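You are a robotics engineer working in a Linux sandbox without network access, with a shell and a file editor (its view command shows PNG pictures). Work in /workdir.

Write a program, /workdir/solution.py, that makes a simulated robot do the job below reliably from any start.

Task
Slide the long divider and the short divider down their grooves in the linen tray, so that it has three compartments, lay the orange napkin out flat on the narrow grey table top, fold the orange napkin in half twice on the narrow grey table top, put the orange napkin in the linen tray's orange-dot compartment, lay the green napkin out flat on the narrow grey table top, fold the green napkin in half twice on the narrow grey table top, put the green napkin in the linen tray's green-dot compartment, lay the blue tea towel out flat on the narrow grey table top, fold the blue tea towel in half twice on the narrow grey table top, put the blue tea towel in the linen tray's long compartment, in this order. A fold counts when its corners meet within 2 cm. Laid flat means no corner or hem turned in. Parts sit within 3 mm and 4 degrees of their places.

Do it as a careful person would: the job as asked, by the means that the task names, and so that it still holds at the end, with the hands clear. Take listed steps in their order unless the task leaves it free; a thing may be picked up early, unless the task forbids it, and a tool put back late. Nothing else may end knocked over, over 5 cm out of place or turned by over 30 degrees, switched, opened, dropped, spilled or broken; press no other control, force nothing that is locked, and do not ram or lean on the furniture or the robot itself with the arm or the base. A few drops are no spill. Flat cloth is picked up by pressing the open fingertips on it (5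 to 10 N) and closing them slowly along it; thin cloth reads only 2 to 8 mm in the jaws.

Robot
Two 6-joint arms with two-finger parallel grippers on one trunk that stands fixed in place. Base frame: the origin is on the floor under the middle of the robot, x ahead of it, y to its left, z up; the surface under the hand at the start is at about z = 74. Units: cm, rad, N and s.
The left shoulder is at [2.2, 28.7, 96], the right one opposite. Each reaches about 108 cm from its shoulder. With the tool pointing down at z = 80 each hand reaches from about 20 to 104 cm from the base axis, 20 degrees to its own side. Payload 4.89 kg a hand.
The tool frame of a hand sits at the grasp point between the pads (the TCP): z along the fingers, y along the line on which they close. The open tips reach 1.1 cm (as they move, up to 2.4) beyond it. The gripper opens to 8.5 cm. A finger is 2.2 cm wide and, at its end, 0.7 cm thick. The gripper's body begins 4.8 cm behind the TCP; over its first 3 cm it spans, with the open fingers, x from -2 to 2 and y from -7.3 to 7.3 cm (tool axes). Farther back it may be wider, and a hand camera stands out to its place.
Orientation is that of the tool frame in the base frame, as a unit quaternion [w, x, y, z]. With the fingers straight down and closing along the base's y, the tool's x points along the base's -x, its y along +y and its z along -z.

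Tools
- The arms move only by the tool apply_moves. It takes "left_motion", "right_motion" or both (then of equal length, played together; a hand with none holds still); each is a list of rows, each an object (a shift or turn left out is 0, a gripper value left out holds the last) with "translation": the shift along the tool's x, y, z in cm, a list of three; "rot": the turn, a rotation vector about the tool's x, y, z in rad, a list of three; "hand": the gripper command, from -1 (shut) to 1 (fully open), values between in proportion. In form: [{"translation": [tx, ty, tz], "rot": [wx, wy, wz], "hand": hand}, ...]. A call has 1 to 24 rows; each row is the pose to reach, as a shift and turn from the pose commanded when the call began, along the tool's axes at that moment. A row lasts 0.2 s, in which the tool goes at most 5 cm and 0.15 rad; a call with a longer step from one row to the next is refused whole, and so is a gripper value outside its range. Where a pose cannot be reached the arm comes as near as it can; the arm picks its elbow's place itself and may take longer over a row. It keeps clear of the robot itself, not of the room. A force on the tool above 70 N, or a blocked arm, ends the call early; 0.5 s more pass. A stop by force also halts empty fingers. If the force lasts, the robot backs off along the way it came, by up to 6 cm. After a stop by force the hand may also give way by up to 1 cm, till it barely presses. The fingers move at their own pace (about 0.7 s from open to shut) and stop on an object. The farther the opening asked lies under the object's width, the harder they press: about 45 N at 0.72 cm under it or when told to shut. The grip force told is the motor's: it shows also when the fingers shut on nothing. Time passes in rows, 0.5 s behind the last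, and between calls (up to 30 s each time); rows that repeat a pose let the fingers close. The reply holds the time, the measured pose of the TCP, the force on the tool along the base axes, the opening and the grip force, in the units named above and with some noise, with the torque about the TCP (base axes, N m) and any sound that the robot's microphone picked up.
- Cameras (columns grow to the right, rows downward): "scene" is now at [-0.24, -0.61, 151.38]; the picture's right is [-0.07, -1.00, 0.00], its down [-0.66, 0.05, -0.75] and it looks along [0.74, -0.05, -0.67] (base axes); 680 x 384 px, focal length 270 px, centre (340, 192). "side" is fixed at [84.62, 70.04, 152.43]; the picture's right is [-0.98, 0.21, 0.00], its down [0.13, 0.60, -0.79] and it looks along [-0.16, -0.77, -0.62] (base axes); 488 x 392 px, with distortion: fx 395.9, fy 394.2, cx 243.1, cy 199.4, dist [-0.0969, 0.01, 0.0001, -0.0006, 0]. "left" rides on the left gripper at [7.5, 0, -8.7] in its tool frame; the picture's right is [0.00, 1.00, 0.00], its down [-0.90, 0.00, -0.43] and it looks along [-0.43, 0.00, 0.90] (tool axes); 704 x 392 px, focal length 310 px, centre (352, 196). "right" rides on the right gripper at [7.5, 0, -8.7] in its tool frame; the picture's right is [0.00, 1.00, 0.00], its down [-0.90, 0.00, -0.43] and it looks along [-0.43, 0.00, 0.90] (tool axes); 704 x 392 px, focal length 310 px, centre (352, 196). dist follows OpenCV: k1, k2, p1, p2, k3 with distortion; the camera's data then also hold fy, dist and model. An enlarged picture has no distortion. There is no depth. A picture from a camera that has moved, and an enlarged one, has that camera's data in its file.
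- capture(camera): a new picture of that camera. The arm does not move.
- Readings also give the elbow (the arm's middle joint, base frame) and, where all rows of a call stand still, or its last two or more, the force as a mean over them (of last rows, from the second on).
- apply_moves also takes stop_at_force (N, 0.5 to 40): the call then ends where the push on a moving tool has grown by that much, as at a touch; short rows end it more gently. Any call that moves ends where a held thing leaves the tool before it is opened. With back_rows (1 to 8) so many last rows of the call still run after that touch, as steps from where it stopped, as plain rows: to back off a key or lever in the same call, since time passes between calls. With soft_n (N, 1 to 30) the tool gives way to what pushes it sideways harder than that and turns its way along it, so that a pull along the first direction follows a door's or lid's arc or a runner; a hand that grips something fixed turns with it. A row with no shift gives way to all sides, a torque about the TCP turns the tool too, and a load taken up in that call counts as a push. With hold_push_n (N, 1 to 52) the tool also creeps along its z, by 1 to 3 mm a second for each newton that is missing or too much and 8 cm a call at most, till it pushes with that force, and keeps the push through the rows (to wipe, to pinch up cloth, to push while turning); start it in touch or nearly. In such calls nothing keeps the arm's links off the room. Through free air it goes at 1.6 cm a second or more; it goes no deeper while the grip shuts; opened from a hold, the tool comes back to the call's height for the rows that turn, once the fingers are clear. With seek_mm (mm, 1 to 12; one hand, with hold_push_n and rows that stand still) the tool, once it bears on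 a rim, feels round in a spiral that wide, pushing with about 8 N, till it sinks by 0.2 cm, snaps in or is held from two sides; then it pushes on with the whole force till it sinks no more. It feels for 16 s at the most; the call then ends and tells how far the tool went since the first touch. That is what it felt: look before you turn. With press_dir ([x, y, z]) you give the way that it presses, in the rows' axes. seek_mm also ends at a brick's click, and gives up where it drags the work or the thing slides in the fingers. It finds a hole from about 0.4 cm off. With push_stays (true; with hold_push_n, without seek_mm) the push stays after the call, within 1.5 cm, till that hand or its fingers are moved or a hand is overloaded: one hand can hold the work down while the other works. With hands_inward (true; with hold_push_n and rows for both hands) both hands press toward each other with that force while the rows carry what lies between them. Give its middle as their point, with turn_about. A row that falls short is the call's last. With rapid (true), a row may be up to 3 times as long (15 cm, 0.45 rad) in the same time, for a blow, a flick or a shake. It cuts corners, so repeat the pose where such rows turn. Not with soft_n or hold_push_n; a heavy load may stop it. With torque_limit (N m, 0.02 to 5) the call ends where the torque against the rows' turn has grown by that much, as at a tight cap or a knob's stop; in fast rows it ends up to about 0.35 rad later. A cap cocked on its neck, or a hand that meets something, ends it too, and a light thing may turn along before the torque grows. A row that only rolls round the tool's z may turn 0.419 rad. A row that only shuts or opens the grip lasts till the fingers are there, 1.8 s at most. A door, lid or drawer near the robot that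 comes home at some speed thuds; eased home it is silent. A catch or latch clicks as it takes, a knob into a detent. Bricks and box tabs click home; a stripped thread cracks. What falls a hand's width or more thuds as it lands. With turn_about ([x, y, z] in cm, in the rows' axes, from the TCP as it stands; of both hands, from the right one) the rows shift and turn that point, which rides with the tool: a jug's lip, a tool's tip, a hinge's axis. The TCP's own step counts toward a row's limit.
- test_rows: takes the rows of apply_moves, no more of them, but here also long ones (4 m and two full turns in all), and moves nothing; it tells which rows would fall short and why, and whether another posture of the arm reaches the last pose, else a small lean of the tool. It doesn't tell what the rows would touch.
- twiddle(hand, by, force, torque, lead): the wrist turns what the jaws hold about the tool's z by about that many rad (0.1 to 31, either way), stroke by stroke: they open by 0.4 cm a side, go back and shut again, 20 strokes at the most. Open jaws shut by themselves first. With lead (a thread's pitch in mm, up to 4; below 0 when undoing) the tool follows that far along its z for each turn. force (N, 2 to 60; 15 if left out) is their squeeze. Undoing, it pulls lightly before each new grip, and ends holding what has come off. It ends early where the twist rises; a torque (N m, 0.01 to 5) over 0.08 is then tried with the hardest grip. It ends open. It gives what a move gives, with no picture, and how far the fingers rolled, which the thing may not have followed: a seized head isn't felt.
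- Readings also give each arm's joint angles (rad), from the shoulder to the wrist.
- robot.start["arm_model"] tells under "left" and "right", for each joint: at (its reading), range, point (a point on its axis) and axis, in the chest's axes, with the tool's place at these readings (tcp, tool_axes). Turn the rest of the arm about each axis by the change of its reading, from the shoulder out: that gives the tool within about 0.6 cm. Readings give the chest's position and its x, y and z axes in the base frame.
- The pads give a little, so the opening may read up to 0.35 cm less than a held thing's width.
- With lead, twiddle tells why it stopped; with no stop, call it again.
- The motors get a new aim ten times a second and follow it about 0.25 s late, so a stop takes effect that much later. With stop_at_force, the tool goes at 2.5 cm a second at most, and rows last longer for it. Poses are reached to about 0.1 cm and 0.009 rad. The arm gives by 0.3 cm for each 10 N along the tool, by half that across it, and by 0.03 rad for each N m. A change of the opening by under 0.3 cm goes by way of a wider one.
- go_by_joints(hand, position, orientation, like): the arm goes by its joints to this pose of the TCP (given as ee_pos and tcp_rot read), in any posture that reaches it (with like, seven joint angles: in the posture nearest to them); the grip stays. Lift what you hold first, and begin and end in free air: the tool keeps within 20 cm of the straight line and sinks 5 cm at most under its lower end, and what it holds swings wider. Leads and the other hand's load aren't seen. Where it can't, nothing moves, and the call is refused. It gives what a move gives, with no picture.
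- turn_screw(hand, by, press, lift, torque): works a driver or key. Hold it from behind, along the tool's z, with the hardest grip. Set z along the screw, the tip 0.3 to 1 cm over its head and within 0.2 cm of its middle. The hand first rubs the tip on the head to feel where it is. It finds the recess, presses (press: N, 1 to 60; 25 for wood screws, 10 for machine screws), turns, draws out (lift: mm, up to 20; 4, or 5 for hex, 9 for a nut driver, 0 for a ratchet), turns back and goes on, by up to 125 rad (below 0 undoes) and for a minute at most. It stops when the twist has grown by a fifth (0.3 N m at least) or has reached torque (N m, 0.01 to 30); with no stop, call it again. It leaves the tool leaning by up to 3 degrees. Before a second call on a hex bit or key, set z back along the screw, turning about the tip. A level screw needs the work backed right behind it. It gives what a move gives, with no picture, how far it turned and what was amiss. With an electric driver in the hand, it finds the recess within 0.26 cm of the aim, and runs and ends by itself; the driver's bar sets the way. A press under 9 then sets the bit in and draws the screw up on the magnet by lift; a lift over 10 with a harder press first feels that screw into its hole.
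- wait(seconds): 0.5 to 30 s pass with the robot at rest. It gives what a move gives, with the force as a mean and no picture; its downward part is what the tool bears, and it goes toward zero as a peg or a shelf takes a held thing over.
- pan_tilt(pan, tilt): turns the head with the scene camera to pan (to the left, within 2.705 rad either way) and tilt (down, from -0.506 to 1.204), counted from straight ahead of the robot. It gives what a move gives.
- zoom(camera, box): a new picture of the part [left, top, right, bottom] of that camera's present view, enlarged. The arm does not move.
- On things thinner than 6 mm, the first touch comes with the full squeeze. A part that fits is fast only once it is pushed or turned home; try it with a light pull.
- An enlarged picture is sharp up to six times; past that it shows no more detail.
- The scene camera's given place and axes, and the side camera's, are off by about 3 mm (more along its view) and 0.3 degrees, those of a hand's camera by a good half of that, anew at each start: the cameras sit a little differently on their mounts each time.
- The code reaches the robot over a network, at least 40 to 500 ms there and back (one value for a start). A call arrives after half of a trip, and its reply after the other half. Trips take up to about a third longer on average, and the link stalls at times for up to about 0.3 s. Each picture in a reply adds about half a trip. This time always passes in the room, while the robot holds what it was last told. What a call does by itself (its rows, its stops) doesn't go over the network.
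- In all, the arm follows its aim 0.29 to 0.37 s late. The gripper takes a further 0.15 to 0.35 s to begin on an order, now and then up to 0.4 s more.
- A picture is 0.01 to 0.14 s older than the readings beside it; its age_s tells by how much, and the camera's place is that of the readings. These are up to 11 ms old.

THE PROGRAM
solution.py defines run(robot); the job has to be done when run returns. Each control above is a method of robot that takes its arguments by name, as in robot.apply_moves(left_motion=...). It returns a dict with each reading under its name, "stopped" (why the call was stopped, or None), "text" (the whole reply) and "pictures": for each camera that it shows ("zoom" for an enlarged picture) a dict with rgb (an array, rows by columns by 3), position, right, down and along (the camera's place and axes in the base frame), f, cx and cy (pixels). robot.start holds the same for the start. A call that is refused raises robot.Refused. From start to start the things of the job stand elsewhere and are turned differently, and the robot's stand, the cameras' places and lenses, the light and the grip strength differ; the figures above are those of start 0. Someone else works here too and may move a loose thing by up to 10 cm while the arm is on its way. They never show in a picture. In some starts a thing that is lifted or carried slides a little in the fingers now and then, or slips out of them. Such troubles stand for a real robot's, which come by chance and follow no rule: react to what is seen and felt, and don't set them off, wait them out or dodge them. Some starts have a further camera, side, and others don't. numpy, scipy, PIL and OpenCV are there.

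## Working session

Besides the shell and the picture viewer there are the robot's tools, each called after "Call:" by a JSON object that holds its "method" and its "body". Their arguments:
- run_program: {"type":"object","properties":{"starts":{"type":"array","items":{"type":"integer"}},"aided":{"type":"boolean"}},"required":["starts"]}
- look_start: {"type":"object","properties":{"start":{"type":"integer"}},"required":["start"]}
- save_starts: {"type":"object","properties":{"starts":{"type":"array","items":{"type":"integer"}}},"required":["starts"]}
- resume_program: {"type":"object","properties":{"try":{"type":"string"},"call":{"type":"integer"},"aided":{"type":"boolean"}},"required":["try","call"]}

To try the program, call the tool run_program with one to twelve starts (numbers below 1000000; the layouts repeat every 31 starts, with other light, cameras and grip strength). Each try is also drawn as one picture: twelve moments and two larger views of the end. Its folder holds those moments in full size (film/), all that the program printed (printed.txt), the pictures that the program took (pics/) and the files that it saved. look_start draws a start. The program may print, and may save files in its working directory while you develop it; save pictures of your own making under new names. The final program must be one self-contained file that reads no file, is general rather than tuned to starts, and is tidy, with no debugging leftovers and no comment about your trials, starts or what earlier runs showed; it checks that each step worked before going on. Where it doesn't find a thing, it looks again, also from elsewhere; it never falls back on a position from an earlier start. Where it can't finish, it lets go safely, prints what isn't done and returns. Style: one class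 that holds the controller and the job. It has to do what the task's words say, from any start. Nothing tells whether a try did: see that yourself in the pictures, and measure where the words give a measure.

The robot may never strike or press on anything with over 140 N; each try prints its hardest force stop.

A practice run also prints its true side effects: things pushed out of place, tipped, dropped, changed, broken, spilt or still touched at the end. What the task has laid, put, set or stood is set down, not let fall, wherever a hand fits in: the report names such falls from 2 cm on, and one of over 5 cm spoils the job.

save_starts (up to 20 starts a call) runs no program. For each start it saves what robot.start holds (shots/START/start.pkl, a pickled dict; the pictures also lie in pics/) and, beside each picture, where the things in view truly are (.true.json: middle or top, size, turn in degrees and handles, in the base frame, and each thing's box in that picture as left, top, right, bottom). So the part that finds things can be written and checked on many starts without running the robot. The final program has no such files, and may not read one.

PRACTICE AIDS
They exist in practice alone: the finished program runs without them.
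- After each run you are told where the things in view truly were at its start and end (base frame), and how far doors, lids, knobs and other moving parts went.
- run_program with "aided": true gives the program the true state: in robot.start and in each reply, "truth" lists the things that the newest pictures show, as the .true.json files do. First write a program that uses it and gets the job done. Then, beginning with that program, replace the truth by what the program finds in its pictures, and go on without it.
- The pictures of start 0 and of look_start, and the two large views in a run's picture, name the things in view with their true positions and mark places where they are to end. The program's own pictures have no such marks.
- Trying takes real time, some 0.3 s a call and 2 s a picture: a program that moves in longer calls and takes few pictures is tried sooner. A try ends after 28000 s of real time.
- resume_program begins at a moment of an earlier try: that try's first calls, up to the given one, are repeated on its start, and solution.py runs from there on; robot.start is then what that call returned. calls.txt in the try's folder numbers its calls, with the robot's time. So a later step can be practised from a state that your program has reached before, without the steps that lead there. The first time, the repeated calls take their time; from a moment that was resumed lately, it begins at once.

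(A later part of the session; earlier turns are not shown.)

```bash
cd /workdir && cat src/d_cloth.py src/z_dev.py src/e11.py
```

```text
    # ------------------------------------------------------------ handling cloth

    def view_cloth(self, cloth, y):
        """The shape of a cloth that lies near this y."""
        y = np.clip(y, -25, 15)
        self.move(**{hand: [shifted(self.where(hand), dz=max(81 - self.where(hand)[2], 0)),
                            (self.viewpoint(hand, (79, y + 13 * SIDE[hand]), 47, 0, 0.4), OPEN)]
                     for hand in HANDS})
        return Shape([self.look(hand) for hand in HANDS], cloth.colour)

    def holding(self):
        """The hands that have cloth in their fingers."""
        return [hand for hand in HANDS if 0.07 < self.gap(hand) < 2.4]

    def step_aside(self, hand):
        self.move(**{hand: [(shifted(REST[hand], dy=12 * SIDE[hand]), OPEN)]})

    def pinch(self, grasps, gap=PINCH_GAP):
        """Presses the open fingers down at these poses and closes them along the cloth."""
        low = {hand: shifted(grasp, dz=0.8 - tip_rise(gap)) for hand, grasp in grasps.items()}
        self.move(**{hand: [(shifted(near, dz=6), gap), shifted(near, dz=2)] for hand, near in low.items()})
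        self.play(self.plan({hand: [near] for hand, near in low.items()}, 10))
        if self.play({hand: ([near] * 6, [gap] * 5 + [0]) for hand, near in low.items()}, hold_push_n=7):
            self.set_gap(0, *grasps)
        self.show("pinch", *grasps)

    def slide(self, strokes):
        """Drags a cloth along the table under shut finger tips: hand -> (from, to)."""
        starts = {hand: within_reach(hand, pose(start, TABLE_Z + 0.7, 0.3 * -SIDE[hand]))
                  for hand, (start, _) in strokes.items()}
        self.move(**{hand: [(shifted(start, dz=5), 0), start] for hand, start in starts.items()})
        count = int(max(norm(end - start) for start, end in strokes.values()) / 1.6) + 1
        parts = np.concatenate([np.zeros(4), np.linspace(0, 1, count + 1)[1:]])
        self.play({hand: ([shifted(starts[hand], *part * (end - start)) for part in parts], [None] * len(parts))
                   for hand, (start, end) in strokes.items()}, hold_push_n=4)

    def move_heap(self, hand, shape, goal, floor=TABLE_Z):
        grasp = within_reach(hand, pose(shape.centre, TABLE_Z + 0.3, arm_bearing(hand, shape.centre)))
        self.move(**{hand: [(shifted(grasp, dz=10), 6), shifted(grasp, dz=2.5)]})
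        self.feel(hand, grasp, 5)
        self.set_gap(0, hand)
        put = pose(goal, floor + 3, arm_bearing(hand, np.array(goal)))
        self.move(**{hand: [shifted(grasp, dz=24), shifted(put, dz=21), put]})
        self.set_gap(6, hand)
        self.rise(90, hand)

    # ------------------------------------------------------------ laying out flat

    @staticmethod
    def route_is_safe(routes):
        """Whether the hands can go through these poses together."""
        fine = np.linspace(0, 1, 6)[:, None, None]
        poses = {}
        for hand, route in routes.items():
            route = np.array(route)
            poses[hand] = within_reach(hand, (route[:-1] + fine * np.diff(route, axis=0)).reshape(-1, 6))
            if abs(arm_at(hand, poses[hand]).roll).max() > MAX_ROLL:
                return False
        return arm_clearance(poses["left"], poses["right"], PINCH_GAP).min() > 1

    def plan_lift(self, spots, cloth, y):
        """Routes from pinching two spots to where the cloth hangs between the hands, or None."""
        options = []
        for order in (spots, spots[::-1]):
            grasps = {hand: pinch_pose(hand, spot) for hand, spot in zip(HANDS, order)}
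            chord, middle = (grasps["left"] - grasps["right"])[:2], (grasps["left"] + grasps["right"])[:2] / 2
            turn = wrap(np.pi / 2 - bearing(chord))
            if abs(turn) > 2.1 or min(grasp[0] for grasp in grasps.values()) < TABLE_FRONT + 0.4:
                continue
            choices = {hand: [] for hand in HANDS}
            for hand, flip, tilt in product(HANDS, (-np.pi, 0, np.pi), (0, 0.2, -0.2, 0.4, -0.4)):
                grasp = grasps[hand] + [0, 0, 1.1 * abs(tilt), flip, *tilt * heading(grasps[hand][3])]
                route = [grasp, shifted(grasp, dz=9)] + [
                    pose(middle + part * ([TABLE_FRONT + 7, y] - middle)
                         + SIDE[hand] * heading(bearing(chord) + part * turn) * norm(chord) / 2,
                         TABLE_Z + np.hypot(*cloth.size) * (0.35 + 0.6 * part), grasp[3] + part * turn,
                         (1 - part) * grasp[4:]) for part in (0.5, 1)]
                arm = arm_at(hand, np.array(route))
                if arm.stretch[0] < MAX_STRETCH and abs(arm.roll).max() < MAX_ROLL - 0.15:
                    choices[hand].append((3 * abs(tilt) + 0.1 * abs(arm.roll).mean(), route))
            options += [(abs(turn) + left[0] + right[0], left[1], right[1]) for left, right in product(*choices.values())]
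        for _, left, right in sorted(options, key=lambda option: option[0]):
            if arm_clearance(left[0], right[0], PINCH_GAP) > 1 and self.route_is_safe({
                    hand: route + [shifted(route[-1], dx=22, dz=TABLE_Z - route[-1][2])]
                    for hand, route in zip(HANDS, (left, right))}):
                return {"left": left, "right": right}
        return None

    def spread(self, routes, cloth, y, widest):
        """Lifts a gripped cloth along these routes, stretches it and lays it out away from the robot."""
        self.play(self.plan({hand: route[:1] for hand, route in routes.items()}, 15))
        hands = self.holding()
        self.show("lifted", *routes)
        if len(hands) == 2:
            self.play(self.plan({hand: route[1:] for hand, route in routes.items()}, 24))
        if len(self.holding()) == 2:
            room = max(widest - (self.where("left") - self.where("right"))[1], 0.2) / 2
            taut = self.play(self.plan({hand: [shifted(routes[hand][-1], dy=SIDE[hand] * room)] for hand in HANDS}, 2.2),
                             stop_at_force=2.5)
            self.note("stretched", bool(taut), (self.where("left") - self.where("right"))[1], [self.gap(h) for h in HANDS], [self.force(h)[1] for h in HANDS])
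        return self.lay(cloth, y)

    def lay(self, cloth, y):
        """Draws a hanging cloth over the table's front edge till it lies on the table, and lets go."""
        hands, top = self.holding(), TABLE_Z + 0.95 * np.hypot(*cloth.size)
        if not hands:
            return False
        width = (self.where("left") - self.where("right"))[1] - 0.5 if len(hands) == 2 else 0
        if len(hands) == 1:
            self.rise(92, *HANDS)
            self.step_aside(OTHER[hands[0]])
        hung = {hand: pose((TABLE_FRONT + 7, y + SIDE[hand] * width / 2), top, self.where(hand)[3]) for hand in hands}
        if len(hands) == 1:
            self.play(self.plan({hand: [shifted(self.where(hand), dz=10), hung[hand]] for hand in hands}, 24))
        self.tag = "hang"
        length = hanging_length(self.look_ahead(), cloth.colour, list(hung.values())) or min(cloth.size)
        self.tag = ""
        end = min(TABLE_FRONT + 4.5 + length, TABLE_BACK - 5)
        self.note("lay", hands, width, length, end)
        path = [(TABLE_FRONT - 3, top - TABLE_Z - 2), (TABLE_FRONT - 3, max(length - 9, 8)),
                (TABLE_FRONT + 0.4 * length, 0.25 * length), (end - 3, 2.5), (end, 0.9)]
        stopped = self.play(self.plan({hand: [pose((x, start[1]), TABLE_Z + z, start[3]) for x, z in path]
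                                       for hand, start in hung.items()}, 20))
        if stopped and len(self.holding()) == 1 < len(hands):
            return self.lay(cloth, y)
        self.set_gap(5, *hands)
        return True

    def bring_hem_forward(self, hem, y):
        """Slides a cloth till this hem (left corner, right corner) juts out over the table's front."""
        width = norm(hem[0] - hem[1])
        place = np.append(hem.mean(0), bearing(hem[0] - hem[1]) - np.pi / 2)
        goal = np.array([TABLE_FRONT - OVERHANG, y, 0])
        self.slide({hand: (placed(place, (5.5, SIDE[hand] * (width / 2 - 2.2))),
                           placed(goal, (5.5, SIDE[hand] * (width / 2 - 2.0)))) for hand in HANDS})

    def grip_hem(self, corners):
        """Grips the two corners (left, right) that jut out over the table's front."""
        grasps = {hand: pose((HEM_GRIP_X, corner[1] - 1.3 * SIDE[hand]), TABLE_Z + 0.45, -SIDE[hand] * np.pi / 2, (0.9, 0))
                  for hand, corner in zip(HANDS, corners)}
        self.move(**{hand: [(shifted(grasp, dx=-5, dz=6), 7.5), shifted(grasp, dx=-4), grasp]
                     for hand, grasp in grasps.items()})
        self.set_gap(0, *HANDS)
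        self.show("hem", *HANDS)
        return grasps

    def near_corners(self, cloth, y, hem):
        """Brings a hem over the table's front. Returns the cloth's corners then."""
        for _ in range(3):
            self.bring_hem_forward(hem, y)
            self.tag = "forward"; shape = self.view_cloth(cloth, y); self.tag = ""
            corners = shape.cloth_corners()
            hem = corners[1:3]
            self.note("forward", corners, self.corners(cloth.name))
            if np.all(abs(hem[:, 0] - TABLE_FRONT + OVERHANG) < 1.0):
                return corners
            if hem[:, 0].min() < TABLE_FRONT - OVERHANG - 1:
                break
        raise Trouble(f"the {cloth.name}'s hem does not come to the table's edge")

    def flatten(self, cloth, y, at):
        """Lifts and lays a cloth till it lies flat with a long hem toward the robot. Returns its shape."""
        laid, slid, longest = False, False, max(cloth.size)
        widest = np.hypot(*cloth.size)
        for attempt in range(12):
            self.tag = "state"; shape = self.view_cloth(cloth, at); self.tag = ""
            at = shape.centre[1]
            self.note("STATE", attempt, shape.area, shape.box()[1], shape.corner_gaps(), self.corners(cloth.name))
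            if shape.is_flat(cloth.size) and shape.box()[1][1] > longest - 2:
                return shape
            self.budget()
            holds = shape.holds(longest, laid)
            self.draw(shape, holds)
            shift = np.array([TABLE_FRONT + 2.5 - shape.outline[:, 0].min(), y - at])
            shift[0] = min(shift[0], TABLE_BACK - 1 - shape.outline[:, 0].max())
            fussy = norm(shift) > 3 and laid and not slid
            slid = False
            for hold in [hold for hold in holds if hold.score > holds[0].score - (0.6 if fussy else 9)]:
                if hold.hem is not None and abs(wrap(bearing(hold.hem[0] - hold.hem[1]) - np.pi / 2)) < 0.7:
                    self.note("clean", hold.score, hold.hem)
                    grasps = self.grip_hem(self.near_corners(cloth, y, hold.hem)[1:3])
                    routes = {hand: [shifted(grasp, dx=1, dz=5),
                                     pose((TABLE_FRONT + 7, grasp[1]), TABLE_Z + 0.95 * widest, grasp[3])]
                              for hand, grasp in grasps.items()}
                    laid = self.spread(routes, cloth, y, longest + 1)
                    break
                routes = self.plan_lift(hold.spots, cloth, y)
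                if routes:
                    self.note("hold", hold.score, [spot.xy for spot in hold.spots])
                    self.pinch({hand: route[0] for hand, route in routes.items()})
                    laid = self.spread({hand: route[1:] for hand, route in routes.items()}, cloth, y, widest)
                    break
            else:
                hand = "left" if at > y else "right"
                self.note("grab", hand, fussy)
                self.step_aside(OTHER[hand])
                if fussy:
                    start = shape.leading_point(shift)
                    self.slide({hand: (start, start + shift)})
                    at, slid = y, True
                    continue
                self.pinch({hand: within_reach(hand, pose(shape.centre, TABLE_Z, arm_bearing(hand, shape.centre)))}, 6)
                self.rise(84, hand)
                laid = self.lay(cloth, y)
            at = y if laid else at
        raise Trouble(f"the {cloth.name} does not come flat")

    # ------------------------------------------------------------ folding

    def fold_away(self, cloth, shape, y):
        """Folds a flat cloth's near hem on to its far one."""
        corners = self.near_corners(cloth, y, shape.cloth_corners()[1:3])
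        grasps = self.grip_hem(corners[1:3])
        ends = {}
        for hand, near, far in zip(HANDS, corners[1:3], corners[[0, 3]]):
            ends[hand] = pose(far + (grasps[hand][:2] - near) * [-1, 1] - [0.2, 0], TABLE_Z + 1.0, grasps[hand][3])
        self.move(speed=14, **{hand: fold_route(grasps[hand], ends[hand], TABLE_Z) for hand in HANDS})
        self.tag = "f1over"; self.peek(0, 0, "left"); self.peek(0, 0, "right")
        self.move(speed=10, **{hand: [ends[hand]] for hand in HANDS})
        self.show("f1", *HANDS)
        self.set_gap(5, *HANDS)
        self.rise(79, *HANDS)
        self.tag = "f1after"; self.peek(0, 0, "left"); self.peek(0, 0, "right"); self.tag = ""

    def fold_across(self, cloth, shape):
        """Folds a once folded cloth's one end on to its other."""
        corners = shape.cloth_corners()
        hand = "left" if shape.centre[1] > 0 else "right"
        ends = [0.58 * corners[0] + 0.42 * corners[1], 0.58 * corners[3] + 0.42 * corners[2]][::SIDE[hand]]
        inward = bearing(ends[1] - ends[0])
        grasp = pinch_pose(hand, Spot(ends[0], inward), 3.0, 0.25)
        self.step_aside(OTHER[hand])
        self.pinch({hand: grasp})
        self.tag = "f2pinch"; self.peek(0, 0, hand)
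        end = pose(ends[1] - heading(inward) * 3.0, TABLE_Z + 1.3, grasp[3])
        start = pose(ends[0] + heading(inward) * 3.0, TABLE_Z, grasp[3])
        route = fold_route(start, end, TABLE_Z)
        route[0] = shifted(grasp, *heading(inward), dz=3)
        self.move(speed=14, **{hand: route})
        self.show("f2", hand)
        self.tag = "f2over"; self.peek(0, 0, hand); self.peek([*shape.centre, 76], 14)
        self.move(speed=10, **{hand: [end]})
        self.set_gap(6.5, hand)
        self.rise(82, hand)
        self.tag = "f2after"; self.peek(0, 0, hand); self.tag = ""

import time, json, traceback
STARTS={(81.7,-57.0):0,(83.5,-62.6):1,(82.7,-57.8):2,(82.7,-62.4):3,(81.3,-57.6):4,(82.3,-64.7):5,(84.8,-63.9):6,(81.9,-59.8):7,(81.3,-58.1):8,(82.6,-56.0):9,(83.2,-55.7):10,(83.8,-66.3):11,(84.5,-72.0):12,(82.3,-59.2):13,(83.1,-60.2):14,(82.8,-67.0):15,(82.5,-59.1):16,(81.8,-58.0):17,(84.6,-55.6):18,(85.8,-57.3):19,(81.7,-56.9):20,(83.2,-60.3):21,(82.8,-65.2):22,(82.8,-58.3):23,(80.9,-72.8):24,(84.0,-57.9):25,(83.2,-59.5):26,(85.8,-59.2):27,(82.6,-56.3):28,(83.0,-63.5):29,(82.9,-55.8):30}
class Dev(LinenJob):
    def __init__(self,robot):
        self.T={}; self.t0=time.time(); self.f=open('log.txt','w'); self.np=0; self.nc=0; self.tag=''
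        self.readings=robot.start
        self.take_truth(robot.start)
        if 'linen tray' in self.T:
            c=self.T['linen tray']['centre']
            self.layout=STARTS[min(STARTS,key=lambda k:np.hypot(k[0]-c[0],k[1]-c[1]))]
        super().__init__(robot)
    def take_truth(self,r):
        for t in r.get('truth',[]): self.T[t['name']]=t
    def note(self,*a):
        def f(x):
            if isinstance(x,(np.ndarray,float,np.floating)): return np.round(np.asarray(x,float),2).tolist()
            if isinstance(x,dict): return {k:f(v) for k,v in x.items()}
            if isinstance(x,(list,tuple)): return [f(v) for v in x]
            return x
        print(f"{self.readings.get('clock',0):6.1f} {time.time()-self.t0:5.0f} c{self.nc} p{self.np}",*[f(x) for x in a],file=self.f,flush=True)
    def command(self,name,**kw):
        r=super().command(name,**kw); self.nc+=1
        self.take_truth(r)
        if r.get('stopped') and 'by as much as was asked' not in r['stopped']: self.note('   STOP',r['stopped'][:140])
        for k in r:
            if 'sound' in k or 'heard' in k: self.note('   SOUND',r[k])
        if name in ('capture','zoom'):
            pic=list(r['pictures'].values())[0]; self.np+=1
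            import sys
            fr=sys._getframe(2); fn=fr.f_code.co_name
            n=f"p{self.np:03d}_{kw['camera']}{'Z' if name=='zoom' else ''}_{self.tag or fn}"
            cv2.imwrite(n+'.png',pic['rgb'][:,:,::-1],[cv2.IMWRITE_PNG_COMPRESSION,1])
            meta={k:(v.tolist() if isinstance(v,np.ndarray) else v) for k,v in pic.items() if k!='rgb'}
            meta['truth']=self.T; meta['now']={k:v for k,v in self.readings.items() if k.startswith(('left_','right_','clock'))}
            meta['white']=self.white[kw['camera']].tolist(); meta['mount']=self.mount[kw['camera']].tolist()
            json.dump(meta,open(n+'.json','w'))
        return r
    def show(self,tag,*hs):
        n=self.readings
        for h in hs: self.note(tag,h,self.where(h),'F',self.force(h),'gap',n[h+'_finger_gap'],'gf',n[h+'_grip_force'])
    def zoom_at(self,view,camera,point,half):
        u,v=view.project(point); h,w=view.hue.shape
        hh=max(view.focal*half/norm(np.asarray(point)-view.position),h/12); hw=hh*w/h
        u=np.clip(u,hw,w-hw); v=np.clip(v,hh,h-hh)
        return self.look_closely(camera,[u-hw,v-hh,u+hw,v+hh])
    def corners(self,name): return np.array(self.T[name]['corners'])
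def _peek(self,point,half,cam='scene'):
    if cam=='scene':
        v=View(self.robot.start['pictures']['scene'],self.white['scene'],np.zeros(6)); self.zoom_at(v,'scene',np.array(point,float),half)
    else: self.command('capture',camera=cam)
Dev.peek=_peek

class OutOfTime(Exception): pass
def _budget(self):
    if time.time()-self.t0>getattr(self,'limit',1e9): raise OutOfTime()
Dev.budget=_budget
def top_image(view,y0,half=32,res=0.125):
    X,Y=np.meshgrid(np.arange(108,54,-res),np.arange(y0+half,y0-half,-res),indexing='ij')
    P=view.project(np.stack([X,Y,np.full_like(X,74.3)],-1)).astype(np.float32)
    return np.clip(cv2.remap(view.rgb,P[...,0],P[...,1],cv2.INTER_CUBIC)[:,:,::-1]*255,0,255).astype(np.uint8)
def _draw(self,shape,holds,name=None):
    y0=shape.centre[1]; im=np.ascontiguousarray(top_image(shape.views[0],y0))
    px=lambda p:(int((y0+32-p[1])*8),int((108-p[0])*8))
    for k,l in shape.tips().items():
        cv2.circle(im,px(shape.outline[k]),3,(0,0,255),-1); cv2.putText(im,'%.1f'%l,px(shape.outline[k]+[1,-1]),0,0.5,(0,0,160),1)
    for n,h in list(enumerate(holds[:2]))[::-1]:
        cv2.line(im,px(h.spots[0].xy),px(h.spots[1].xy),[(255,0,255),(255,255,0)][n],1)
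    self.last_drawn=(im,px,name or f'top{self.np:03d}.png'); cv2.imwrite(self.last_drawn[2],im)
Dev.draw=_draw
_pinch=Dev.pinch
def _pinch2(self,grasps,*a):
    if getattr(self,'last_drawn',None):
        im,px,n=self.last_drawn; self.last_drawn=None
        for g in grasps.values():
            d=heading(g[3]+np.pi/2)*2.25; cv2.line(im,px(g[:2]+d),px(g[:2]-d),(0,255,255),3)
        cv2.imwrite(n,im)
    return _pinch(self,grasps,*a)
Dev.pinch=_pinch2
ORDER=[0,1,2,3,4,8,13,14,16,5,6,11]
def run(robot):
    b=Dev(robot); b.limit=1150
    n=ORDER.index(b.layout) if b.layout in ORDER else 0
    cloth=CLOTHS[[0,2,0,2,1,2,0,2,1,0,2,0][n]]
    b.note('variant',cloth.name)
    try:
        views=b.survey()
        b.move(left=[REST['left']])
        b.measure_tray(views[1])
        for d in DIVIDERS:
            b.fit_divider(d,views)
            b.note('TRUTH',[(b.T[n]['centre'],b.T[n]['yaw'],b.T[n]['tilt']) for n in ('linen tray',d.name)])
            views=[b.look_at('right',(75,-20),45,0,0.25)]
        b.carry_stand(b.locate_stand(views),compose(b.tray,(8,0,0)),TRAY_FLOOR_Z)
        views=b.survey()
        edge=placed(b.tray,rectangle(*TRAY_SIZE))[:,1].max()
        sh={c.colour:Shape(views,c.colour) for c in CLOTHS}
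        if cloth.colour!='orange':
            b.move_heap('right',sh['orange'],placed(b.tray,DOTS['orange']),TRAY_FLOOR_Z)
        if cloth.colour=='blue':
            b.step_aside('left')
            b.move_heap('right',sh['green'],placed(b.tray,DOTS['green']),TRAY_FLOOR_Z)
        if cloth.colour!='blue' or n>4:
            b.move_heap('left',sh['blue'],(95,edge+67)); at=edge+67
        if cloth.colour!='blue' or n<=4: at=sh[cloth.colour].centre[1]
        y=edge+{'orange':25,'green':32,'blue':39}[cloth.colour]
        b.command('pan_tilt',pan=float(np.arctan2(y,68)),tilt=0.72)
        shape=b.flatten(cloth,y,at)
        b.draw(shape,[]); b.last_drawn=None
        b.fold_away(cloth,shape,y)
        b.tag='fold1'; shape=b.view_cloth(cloth,y); b.note('FOLD1',shape.area,*shape.box(),shape.corner_gaps(),b.corners(cloth.name)); b.draw(shape,[])
        b.fold_across(cloth,shape)
        b.tag='fold2'; shape=b.view_cloth(cloth,y); b.note('FOLD2',shape.area,*shape.box(),shape.corner_gaps(),b.corners(cloth.name)); b.draw(shape,[])
    except Exception:
        b.note(traceback.format_exc())
```

```bash
cd /workdir && cat src/c_rigid.py
```

```text
    # ------------------------------------------------------------ the tray

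    def survey(self, shift=0.0):
        """Views of the whole table from both hands."""
        self.rise(92, *HANDS)
        self.move(left=[(self.viewpoint("left", (82, 5 + shift), 50, 0, 0.38), OPEN)],
                  right=[(self.viewpoint("right", (82, -55 + shift), 52, 0, 0.38), OPEN)])
        return [self.look(hand) for hand in HANDS]

    def locate_tray(self, view):
        """Updates the tray's place from a view. Returns whether the tray is there."""
        if self.tray is not None:
            place, _, fitting = fit_box([view], self.tray, TRAY_SIZE, TABLE_Z, TRAY_RIM_Z, (0.8, 0.3))
            self.note("refit", place - self.tray, fitting)
            if fitting > 0.75:
                if norm((place - self.tray) * [1, 1, 18]) > 0.2:
                    self.tray = place
                return True
        place, score = match_rectangle(colour_map([view], "wood", TRAY_RIM_Z), TRAY_SIZE, 0.7, 0.06)
        options = [place + [0, 0, k * np.pi / 2] for k in range(4)]
        if self.tray is None:
            spot = rectangle(1.5, 1.5)
            place = max(options, key=lambda option: sum(
                view.share(colour, at_height(placed(option, dot + spot), TRAY_FLOOR_Z))
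                for colour, dot in DOTS.items()))
        else:
            place = min(options, key=lambda option: abs(wrap(option[2] - self.tray[2])))
        if score < 0.55:
            return False
        self.tray = fit_box([view], place, TRAY_SIZE, TABLE_Z, TRAY_RIM_Z, (1.5, 0.6, 0.3))[0]
        return True

    def measure_tray(self, overview):
        """Fits the tray in views from several sides, which also calibrates the right camera."""
        if not self.locate_tray(overview):
            raise Trouble("the tray is not in sight")
        outward = arm_bearing("right", self.tray)
        views = [overview] + [self.look_at("right", self.tray, 40, outward + turn, 0.36)
                              for turn in (-1.4, 1.4)]
        views.append(self.look_at("right", self.tray, 29, handy_yaw("right", self.tray, self.tray[2], np.pi / 2), 0.1))
        mount = self.mount["right"].copy()
        self.tray, _, fitting = fit_box(views, self.tray, TRAY_SIZE, TABLE_Z, TRAY_RIM_Z,
                                        (1.5, 0.6, 0.3), mount=mount)
        self.note("tray", self.tray, fitting, mount[:3], np.degrees(mount[3:]))
        if fitting < 0.7:
            raise Trouble("the views of the tray disagree")
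        self.mount["right"] = mount
        overview.correct(mount)

    # ------------------------------------------------------------ the dividers

    def spot_divider(self, divider, views):
        """The rough place of a divider that stands upright, outside the tray or else in it."""
        image = colour_map(views, "brown", DIVIDER_TOP_Z)
        for earlier in DIVIDERS[:DIVIDERS.index(divider)]:
            image[beyond(compose(self.tray, earlier.seat), earlier.size, MAP) < 0.8] = 0
        for margin in (0.5, -2):
            inside = beyond(self.tray, TRAY_SIZE, MAP) < margin
            place, score = match_rectangle(image * (inside == (margin < 0)), divider.size, 0.9, 0.025)
            self.note("spot", place, score)
            if score > 0.6:
                return place
        raise Trouble(f"the {divider.name} is not in sight")

    def measure_divider(self, divider, place):
        """The exact place of an upright divider (any ribs toward its -x), and the view of it."""
        z = DIVIDER_TOP_Z - DIVIDER_CHAMFER
        for height in (29, 33, 26):
            view = self.look_at("right", place, height, handy_yaw("right", place, place[2], np.pi), 0.0)
            found, size, fitting = fit_box([view], place, divider.size, z, z, (1.5, 1.5, 0.5, 0.25), 0.5)
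            leaning = (size[0] - divider.size[0]) / 2
            found, length = max((centre_between_ends(view, compose(found, (x, 0, 0)), size[1], z)
                                 for x in (-leaning, leaning)), key=lambda result: result[1])
            self.note("divider", found, size, length, fitting)
            if fitting > 0.5 and size[0] > 0.3 and abs(length / divider.size[1] - 1) < 0.03:
                lines = [at_height(placed(found, np.linspace([x, -1.3], [x, 1.3], 21)), DIVIDER_TOP_Z)
                         for x in (-0.65, 0.65)]
                contrasts = [np.ptp(view.sample(view.value, view.project(line))) for line in lines]
                return found + [0, 0, np.pi * np.argmax(contrasts)], view
            place = self.spot_divider(divider, [view])
        raise Trouble(f"the {divider.name} cannot be made out")

    @staticmethod
    def clear_spot(view, place, offsets, width):
        """Of these offsets along a thing, the first with the least cloth where the fingers go."""
        footprint = np.stack(np.meshgrid(np.linspace(-width, width, 9), np.linspace(-2, 2, 9)), -1)
        footprint = footprint[abs(footprint[..., 0]) > 0.5]
        return min(offsets, key=lambda offset: round(20 * sum(
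            view.share(colour, at_height(placed(place, footprint + [0, offset]), TABLE_Z + 2))
            for colour in ("orange", "green", "blue"))))

    @staticmethod
    def carrying_yaws(hand, start, goal, period):
        """The hand's yaws for taking a long thing across its width at one place and setting it down
        at another. The thing looks the same when turned by `period`."""
        options = []
        for half_turns in (-1, 0, 1):
            first = handy_yaw(hand, start, start[2] + np.pi / 2, np.pi) + half_turns * np.pi
            second = handy_yaw(hand, goal, first + goal[2] - start[2], period)
            rolls = abs(first - arm_bearing(hand, start)), abs(second - arm_bearing(hand, goal))
            options.append((max(rolls), first, second))
        return min(options)[1:]

    def take_divider(self, divider, place):
        """Grips a divider and lifts it. Returns the hand's pose in the divider's frame, with the
        height counted from its lower edge."""
        place, view = self.measure_divider(divider, place)
        offsets = (2.4, -2.4, 4, -4, 6, -6) if divider.ribbed else (0, 2, -2, 4, -4, 5.5, -5.5)
        hold = (0, self.clear_spot(view, place, offsets, 2.0))
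        yaw = self.carrying_yaws("right", place, compose(self.tray, divider.seat), divider.period)[0]
        take = pose(placed(place, hold), DIVIDER_TOP_Z - DIVIDER_GRIP, yaw)
        self.move(right=[(shifted(take, dz=8), 2.4), shifted(take, dz=DIVIDER_GRIP + 0.6)])
        if self.feel("right", take, 6):
            raise Trouble(f"the fingers met the {divider.name}")
        self.grip("right")
        self.show("held", "right")
        if not 0.3 < self.gap("right") < 1.3:
            raise Trouble(f"the {divider.name} is not in the fingers")
        held, along = self.where("right"), heading(place[2] + np.pi / 2)
        self.move(right=[shifted(held, dz=2)], speed=8)
        self.rise(held[2] + 10, "right")
        return pose((0, (held[:2] - place[:2]) @ along), held[2] - STAND_FLOOR_Z, yaw - place[2], (0, held[4:] @ along))

    @staticmethod
    def placing_pose(divider, grasp, place, floor):
        """The pose of the right hand, with this grasp on a divider, that has it standing at a place."""
        yaw = handy_yaw("right", place, place[2] + grasp[3], divider.period)
        place = np.append(place[:2], yaw - grasp[3])
        return pose(placed(place, grasp[:2]), floor + grasp[2], yaw, placed([0, 0, place[2]], grasp[4:]))

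    def lower_by(self, hand, drop, speed=2.5, **options):
        """Lowers a hand straight down from where it is."""
        return self.play(self.plan({hand: [shifted(self.where(hand), dz=-drop)]}, speed), **options)

    def settle(self, hand, goal, lever):
        """Comes down toward a pose, correcting the errors that show at the end of a lever."""
        self.move(**{hand: [shifted(goal, dz=4), shifted(goal, dz=2.2)]})
        for rest in (1.6, 1.0, 0.4):
            error = (self.where(hand) - goal) * [1, 1, 0, 1, 1, 1]
            if norm(error[:2]) + lever * abs(error[3]) < 0.08:
                break
            self.play({hand: ([shifted(goal + 0.2 * error, dz=rest + 0.3)], [None])})
            self.lower_by(hand, 0.3)
        self.note("settled", (self.where(hand) - goal) * [1, 1, 1, lever, lever, lever], rest)

    def probe_grooves(self, aim, across):
        """Lowers a held divider a little way into its grooves, in small steps. Returns None, or
        where it sticks: its height over the rim, and the torques about its pitch and the vertical."""
        rim = aim[2] + TRAY_RIM_Z - TRAY_FLOOR_Z
        free = np.array(self.readings["right_moment"])
        for height in np.arange(0.6, -1.1, -0.18):
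            stopped = self.lower_by("right", self.where("right")[2] - rim - height, stop_at_force=6)
            if stopped and not self.holding():
                raise Trouble(stopped)
            torque = self.readings["right_moment"] - free
            self.note("   step", self.where("right") - aim, self.force("right"), torque[:2] @ across, torque[2])
            if stopped or abs(torque[:2] @ across) > 0.13 or self.force("right")[2] > 3.5:
                return height, torque[:2] @ across, torque[2]
        return None

    def enter_grooves(self, divider, aim):
        """Feels a held divider's ends into their grooves. Returns whether they went in."""
        length, along, across = divider.size[1], heading(aim[3]), heading(aim[3] + np.pi / 2)
        hold = (aim[:2] - placed(self.tray, divider.seat[:2])) @ along
        searches = {end: [(-0.16, 0), (-0.14, 0), (0.2, 0.25), (0, -0.5)] for end in (1, -1)}
        for _ in range(5):
            self.settle("right", shifted(aim, dz=TRAY_RIM_Z - TRAY_FLOOR_Z + 0.8), length / 2)
            stuck = self.probe_grooves(aim, across)
            self.note("PROBE", stuck)
            if stuck is None:
                return True
            height, pitching, turning = stuck
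            end = 1 if pitching < 0 else -1
            if height > 0.5 or not searches[end]:
                break
            if abs(turning) > 0.55 * abs(pitching):
                forward, sideways = 0, 0.13 * end * np.sign(turning)
            else:
                forward, sideways = searches[end].pop(0)
            aim = shifted(aim, *end * forward * along + sideways * (0.5 + end * hold / length) * across)
            aim[3] += end * sideways / length
        return False

    def set_down(self, goal, gap):
        """Sets down what the right hand holds, pressing it level, and lets go."""
        self.rise(goal[2] + 8, "right")
        self.move(right=[shifted(goal, dz=8), shifted(goal, dz=2)])
        self.feel("right", shifted(goal, dz=-1), 8)
        self.set_gap(gap, "right")
        self.rise(88, "right")

    def is_seated(self, divider):
        """Whether a divider's top shows where it belongs, and nothing of it higher up."""
        seat = compose(self.tray, divider.seat)
        view = self.look_at("right", seat, 36, handy_yaw("right", seat, seat[2], np.pi), 0.45)
        shares = [[view.share("brown", at_height(placed(seat, np.linspace([0, 0.3], [0, 0.45], 9) * divider.size[1] * end),
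                                                 TRAY_FLOOR_Z + DIVIDER_HEIGHT + above))
                   for end in (1, -1)] for above in (-0.1, 1.2)]
        self.note("seated?", shares)
        return min(shares[0]) > 0.7 and max(shares[1]) < 0.3

    def fit_divider(self, divider, views, err):
        place = self.spot_divider(divider, views)
        for n in range(3):
            grasp = self.take_divider(divider, place)
            yaw = self.placing_pose(divider, grasp, compose(self.tray, divider.seat), TRAY_FLOOR_Z)[3]
            self.move(right=[self.viewpoint("right", self.tray, 38, yaw, 0.3)])
            self.locate_tray(self.look("right"))
            aim = self.placing_pose(divider, grasp, compose(self.tray, divider.seat), TRAY_FLOOR_Z)
            if n == 0:
                aim[:2] += err[0] * heading(aim[3]) + err[1] * heading(aim[3] + np.pi / 2); aim[3] += err[2] / divider.size[1] * 2
                aim[4:] += err[3] * heading(aim[3])
            if self.enter_grooves(divider, aim):
                self.lower_by("right", self.where("right")[2] - aim[2] - 0.6, 1.8, soft_n=1, stop_at_force=12)
                self.note("down", self.where("right") - aim, self.force("right"), self.readings["right_moment"])
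                self.feel("right", shifted(self.where("right"), dz=aim[2] - 0.5 - self.where("right")[2]), 10)
                self.note("home", self.where("right") - aim, self.force("right"))
                self.set_gap(2.4, "right")
                self.rise(88, "right")
                return self.is_seated(divider)
            place = compose(self.tray, divider.rest)
            self.set_down(self.placing_pose(divider, grasp, place, TRAY_FLOOR_Z), 2.4)

    # ------------------------------------------------------------ the stand

    def locate_stand(self, views):
        image = colour_map(views, "wood", TABLE_Z + 0.9)
        image[beyond(self.tray, TRAY_SIZE, MAP) < 2] = 0
        place, score = match_rectangle(image, STAND_SIZE, 0.4, 0.04)
        self.note("stand", place, score)
        if score < 0.5:
            raise Trouble("the stand is not in sight")
        return place

    def carry_stand(self, place, goal, floor):
        view = self.look_at("right", place, 30, 0, 0.15)
        place = self.locate_stand([view])
        hold = (0, self.clear_spot(view, place, (4.6, -4.6, 0), 5.0))
        first, second = self.carrying_yaws("right", place, goal, np.pi)
        goal = np.append(goal[:2], place[2] + second - first)
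        take = pose(placed(place, hold), TABLE_Z - 0.1, first)
        put = pose(placed(goal, hold), floor - 0.1, second)
        self.move(right=[shifted(take, dz=8), shifted(take, dz=2.2)])
        self.feel("right", take, 6)
        self.grip("right")
        self.show("gripped", "right")
        self.move(right=[shifted(take, dz=9), shifted(put, dz=9), shifted(put, dz=1.2)])
        self.show("carried", "right")
        self.feel("right", shifted(put, dz=-0.5), 3)
        self.show("put", "right")
        self.set_gap(7, "right")
        self.rise(88, "right")
        return place
```

```bash
cd /workdir && for s in 0 2 13; do echo "=== $s"; awk '/STATE/{p=1} p' runs/019_start$s/log.txt | cut -c1-260; done
```

```text
=== 0
 135.4   278 c65 p15 STATE 0 195.56 [18.85, 15.24] [2.51, 5.79, 3.88, 3.16] [[91.8, -8.8, 74.6], [79.3, -14.9, 74.1], [78.8, -23.3, 74.8], [93.7, -21.4, 74.7]]
 135.4   278 c65 p15 hold 1.26 [[91.97, -9.18], [77.88, -18.8]]
 143.1   307 c68 p15 pinch left [91.86, -10.29, 74.45, -0.54, 0.33, -0.24] F [-1.08, 0.47, 5.59] gap 0.17 gf 44.9
 143.1   307 c68 p15 pinch right [78.72, -19.24, 74.26, 0.9, 0.03, -0.02] F [0.12, 0.56, 5.69] gap 0.31 gf 45.0
 144.8   318 c69 p15 lifted left [91.51, -9.95, 83.09, -0.54, 0.33, -0.24] F [0.3, -0.9, -0.1] gap 0.17 gf 44.7
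 144.8   318 c69 p15 lifted right [78.52, -19.52, 82.71, 0.9, 0.03, -0.03] F [-0.1, -0.5, 0.3] gap 0.27 gf 45.1
 149.4   351 c71 p15 stretched True 18.57 [0.17, 0.27] [-2.3, 1.3]
 149.4   353 c72 p16 lay ['left', 'right'] 18.07 12.4 77.9
 159.6   413 c77 p18 STATE 1 353.69 [15.78, 27.01] [3.75, 3.02, 1.04, 3.75] [[80.3, -1.7, 74.3], [67.2, 1.3, 74.1], [67.4, -26.2, 74.1], [78.3, -23.5, 75.0]]
 159.6   413 c77 p18 hold 5.72 [[67.1, -0.54], [67.3, -24.65]]
 168.4   431 c80 p18 pinch left [68.2, -0.82, 74.08, -1.74, 0.04, -0.01] F [0.26, 0.21, 7.02] gap 0.19 gf 44.6
 168.4   431 c80 p18 pinch right [68.42, -24.44, 74.11, -1.37, 0.05, 0.01] F [0.17, 0.19, 6.77] gap 0.21 gf 44.6
 169.9   441 c81 p18 lifted left [67.95, -0.64, 82.67, -1.74, 0.03, -0.0] F [-0.1, -0.2, 0.6] gap 0.19 gf 44.8
 169.9   441 c81 p18 lifted right [68.13, -24.42, 82.58, -1.37, 0.03, 0.01] F [0.4, 0.7, 0.0] gap 0.21 gf 44.7
 173.5   456 c83 p18 stretched True 24.88 [0.19, 0.21] [-2.4, 1.7]
 173.5   458 c84 p19 lay ['left', 'right'] 24.38 24.8 90.3
 185.4   499 c89 p21 STATE 2 735.5 [27.71, 27.59] [0.97, 0.71, 0.78, 1.24] [[92.9, 1.1, 75.7], [66.5, 0.6, 74.1], [67.3, -26.9, 74.5], [92.8, -26.3, 75.8]]
 195.2   522 c94 p23 forward [[84.78, 0.91], [59.23, 1.17], [57.89, -26.11], [84.27, -26.25]] [[84.3, 1.1, 75.7], [57.8, 1.3, 73.9], [57.8, -26.3, 73.4], [83.8, -26.3, 75.7]]
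 203.0   545 c99 p25 forward [[83.34, 1.86], [58.56, 0.66], [58.02, -25.59], [83.68, -25.4]] [[83.0, 2.1, 75.7], [57.9, 1.4, 71.3], [58.0, -26.2, 72.5], [83.4, -25.3, 75.7]]
 209.7   557 c101 p25 hem left [60.23, -0.33, 74.46, -1.57, 0.9, 0.01] F [-0.4, 0.05, 0.35] gap 0.0 gf 35.8
 209.7   557 c101 p25 hem right [60.22, -24.44, 74.81, 1.58, 0.91, -0.0] F [0.55, -0.24, 2.25] gap 0.23 gf 44.1
 215.2   585 c105 p27 f1 left [81.54, 0.58, 75.04, -1.57, 0.0, -0.01] F [0.2, 0.6, 0.2] gap 0.0 gf 36.5
 215.2   585 c105 p27 f1 right [81.3, -24.22, 75.26, 1.56, -0.0, 0.0] F [-1.7, 0.0, 4.3] gap 0.16 gf 44.8
 222.7   605 c112 p31 FOLD1 470.06 [73.37, -12.68, 0.12] [23.68, 27.8] [0.43, 6.96, 10.27, 0.94] [[83.1, 2.4, 75.4], [66.2, -3.4, 74.1], [73.4, -26.5, 75.8], [85.6, -24.9, 75.7]]
 233.1   628 c116 p31 pinch right [80.69, -24.65, 74.33, 0.19, -0.01, 0.08] F [-0.9, -0.61, 8.75] gap 0.17 gf 44.6
 236.4   647 c118 p32 f2 right [76.77, -6.46, 77.36, 0.2, -0.01, -0.0] F [-1.1, 0.7, 0.0] gap 0.17 gf 44.6
 245.6   680 c127 p37 FOLD2 325.88 [74.74, -10.84, 0.21] [23.66, 22.51] [0.72, 6.5, 10.43, 1.43] [[83.6, 2.4, 75.1], [66.0, -6.0, 74.1], [62.6, -12.1, 74.4], [88.7, -17.8, 74.1]]
=== 2
 142.8   273 c65 p15 STATE 0 226.44 [20.45, 15.05] [1.82, 3.41, 3.74, 4.26] [[92.5, -9.7, 74.4], [74.6, -14.9, 74.2], [77.5, -23.4, 75.7], [93.8, -20.7, 74.5]]
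 142.8   273 c65 p15 hold 1.25 [[94.91, -19.27], [82.35, -10.77]]
 151.8   295 c68 p15 pinch left [82.14, -11.83, 74.27, -0.49, 0.16, -0.13] F [-1.01, 0.69, 6.32] gap 0.19 gf 20.3
 151.8   295 c68 p15 pinch right [94.11, -18.65, 74.3, 1.12, 0.05, 0.19] F [-0.35, -0.38, 3.12] gap 0.01 gf 12.6
 153.4   303 c69 p15 lifted left [81.86, -11.5, 82.68, -0.5, 0.16, -0.13] F [-0.4, -0.7, 1.2] gap 0.19 gf 20.8
 153.4   303 c69 p15 lifted right [94.02, -18.81, 82.56, 1.13, 0.05, 0.21] F [-0.2, -0.7, 0.0] gap 0.01 gf 12.6
 160.5   328 c73 p16 lay ['left'] 0 34.0 99.5
 166.6   356 c74 p16    STOP stopped in row 24 (left hand): the arm was blocked (hand on something outside); the commanded pose is now the measured one
 170.5   376 c76 p16    STOP stopped in row 2 (left hand): the arm was blocked (forearm on something outside); the commanded pose is now the measured one
 170.5   376 c76 p16 Traceback (most recent call last):
  File "solution.py", line 1237, in run
    shape=b.flatten(cloth,y,at)
  File "solution.py", line 1050, in flatten
    self.tag = "state"; shape = self.view_cloth(cloth, at); self.tag = ""
                                ~~~~~~~~~~~~~~~^^^^^^^^^^^
  File "solution.py", line 890, in view_cloth
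    self.move(**{hand: [shifted(self.where(hand), dz=max(81 - self.where(hand)[2], 0)),
    ~~~~~~~~~^^^^^^^^^^^^^^^^^^^^^^^^^^^^^^^^^^^^^^^^^^^^^^^^^^^^^^^^^^^^^^^^^^^^^^^^^^
                        (self.viewpoint(hand, (79, y + 13 * SIDE[hand]), 47, 0, 0.4), OPEN)]
                        ^^^^^^^^^^^^^^^^^^^^^^^^^^^^^^^^^^^^^^^^^^^^^^^^^^^^^^^^^^^^^^^^^^^^
                 for hand in HANDS})
                 ^^^^^^^^^^^^^^^^^^^
  File "solution.py", line 667, in move
    raise Trouble(stopped)
<run_path>.Trouble: stopped in row 2 (left hand): the arm was blocked (forearm on something outside); the commanded pose is now the measured one

=== 13
 133.9   274 c65 p15 STATE 0 206.44 [18.63, 14.45] [2.73, 1.84, 3.82, 4.03] [[95.7, -10.9, 74.3], [81.2, -20.6, 74.5], [88.6, -27.1, 75.3], [99.0, -20.9, 74.7]]
 133.9   274 c65 p15 grab right False
 148.4   321 c69 p15 pinch right [91.8, -19.08, 74.25, 0.1, 0.01, -0.0] F [0.11, -0.39, 7.28] gap 0.66 gf 25.7
 154.6   363 c74 p16 lay ['right'] 0 16.0 81.5
 165.3   414 c79 p18 STATE 1 226.25 [25.05, 12.78] [3.01, 4.1, 1.69, 1.73] [[68.0, -12.1, 74.1], [68.3, -21.4, 74.3], [89.7, -22.1, 74.1], [88.3, -10.4, 74.1]]
 165.3   415 c79 p18 hold 2.59 [[89.96, -11.05], [68.25, -14.04]]
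 165.3   415 c79 p18 Traceback (most recent call last):
  File "solution.py", line 1237, in run
    shape=b.flatten(cloth,y,at)
  File "solution.py", line 1074, in flatten
    self.pinch({hand: route[0] for hand, route in routes.items()})
    ~~~~~~~~~~^^^^^^^^^^^^^^^^^^^^^^^^^^^^^^^^^^^^^^^^^^^^^^^^^^^^
  File "solution.py", line 1207, in _pinch2
    return _pinch(self,grasps,*a)
  File "solution.py", line 905, in pinch
    self.move(**{hand: [(shifted(near, dz=6), gap), shifted(near, dz=2)] for hand, near in low.items()})
    ~~~~~~~~~^^^^^^^^^^^^^^^^^^^^^^^^^^^^^^^^^^^^^^^^^^^^^^^^^^^^^^^^^^^^^^^^^^^^^^^^^^^^^^^^^^^^^^^^^^^
  File "solution.py", line 664, in move
    raise Trouble("the arms would meet")
<run_path>.Trouble: the arms would meet
```

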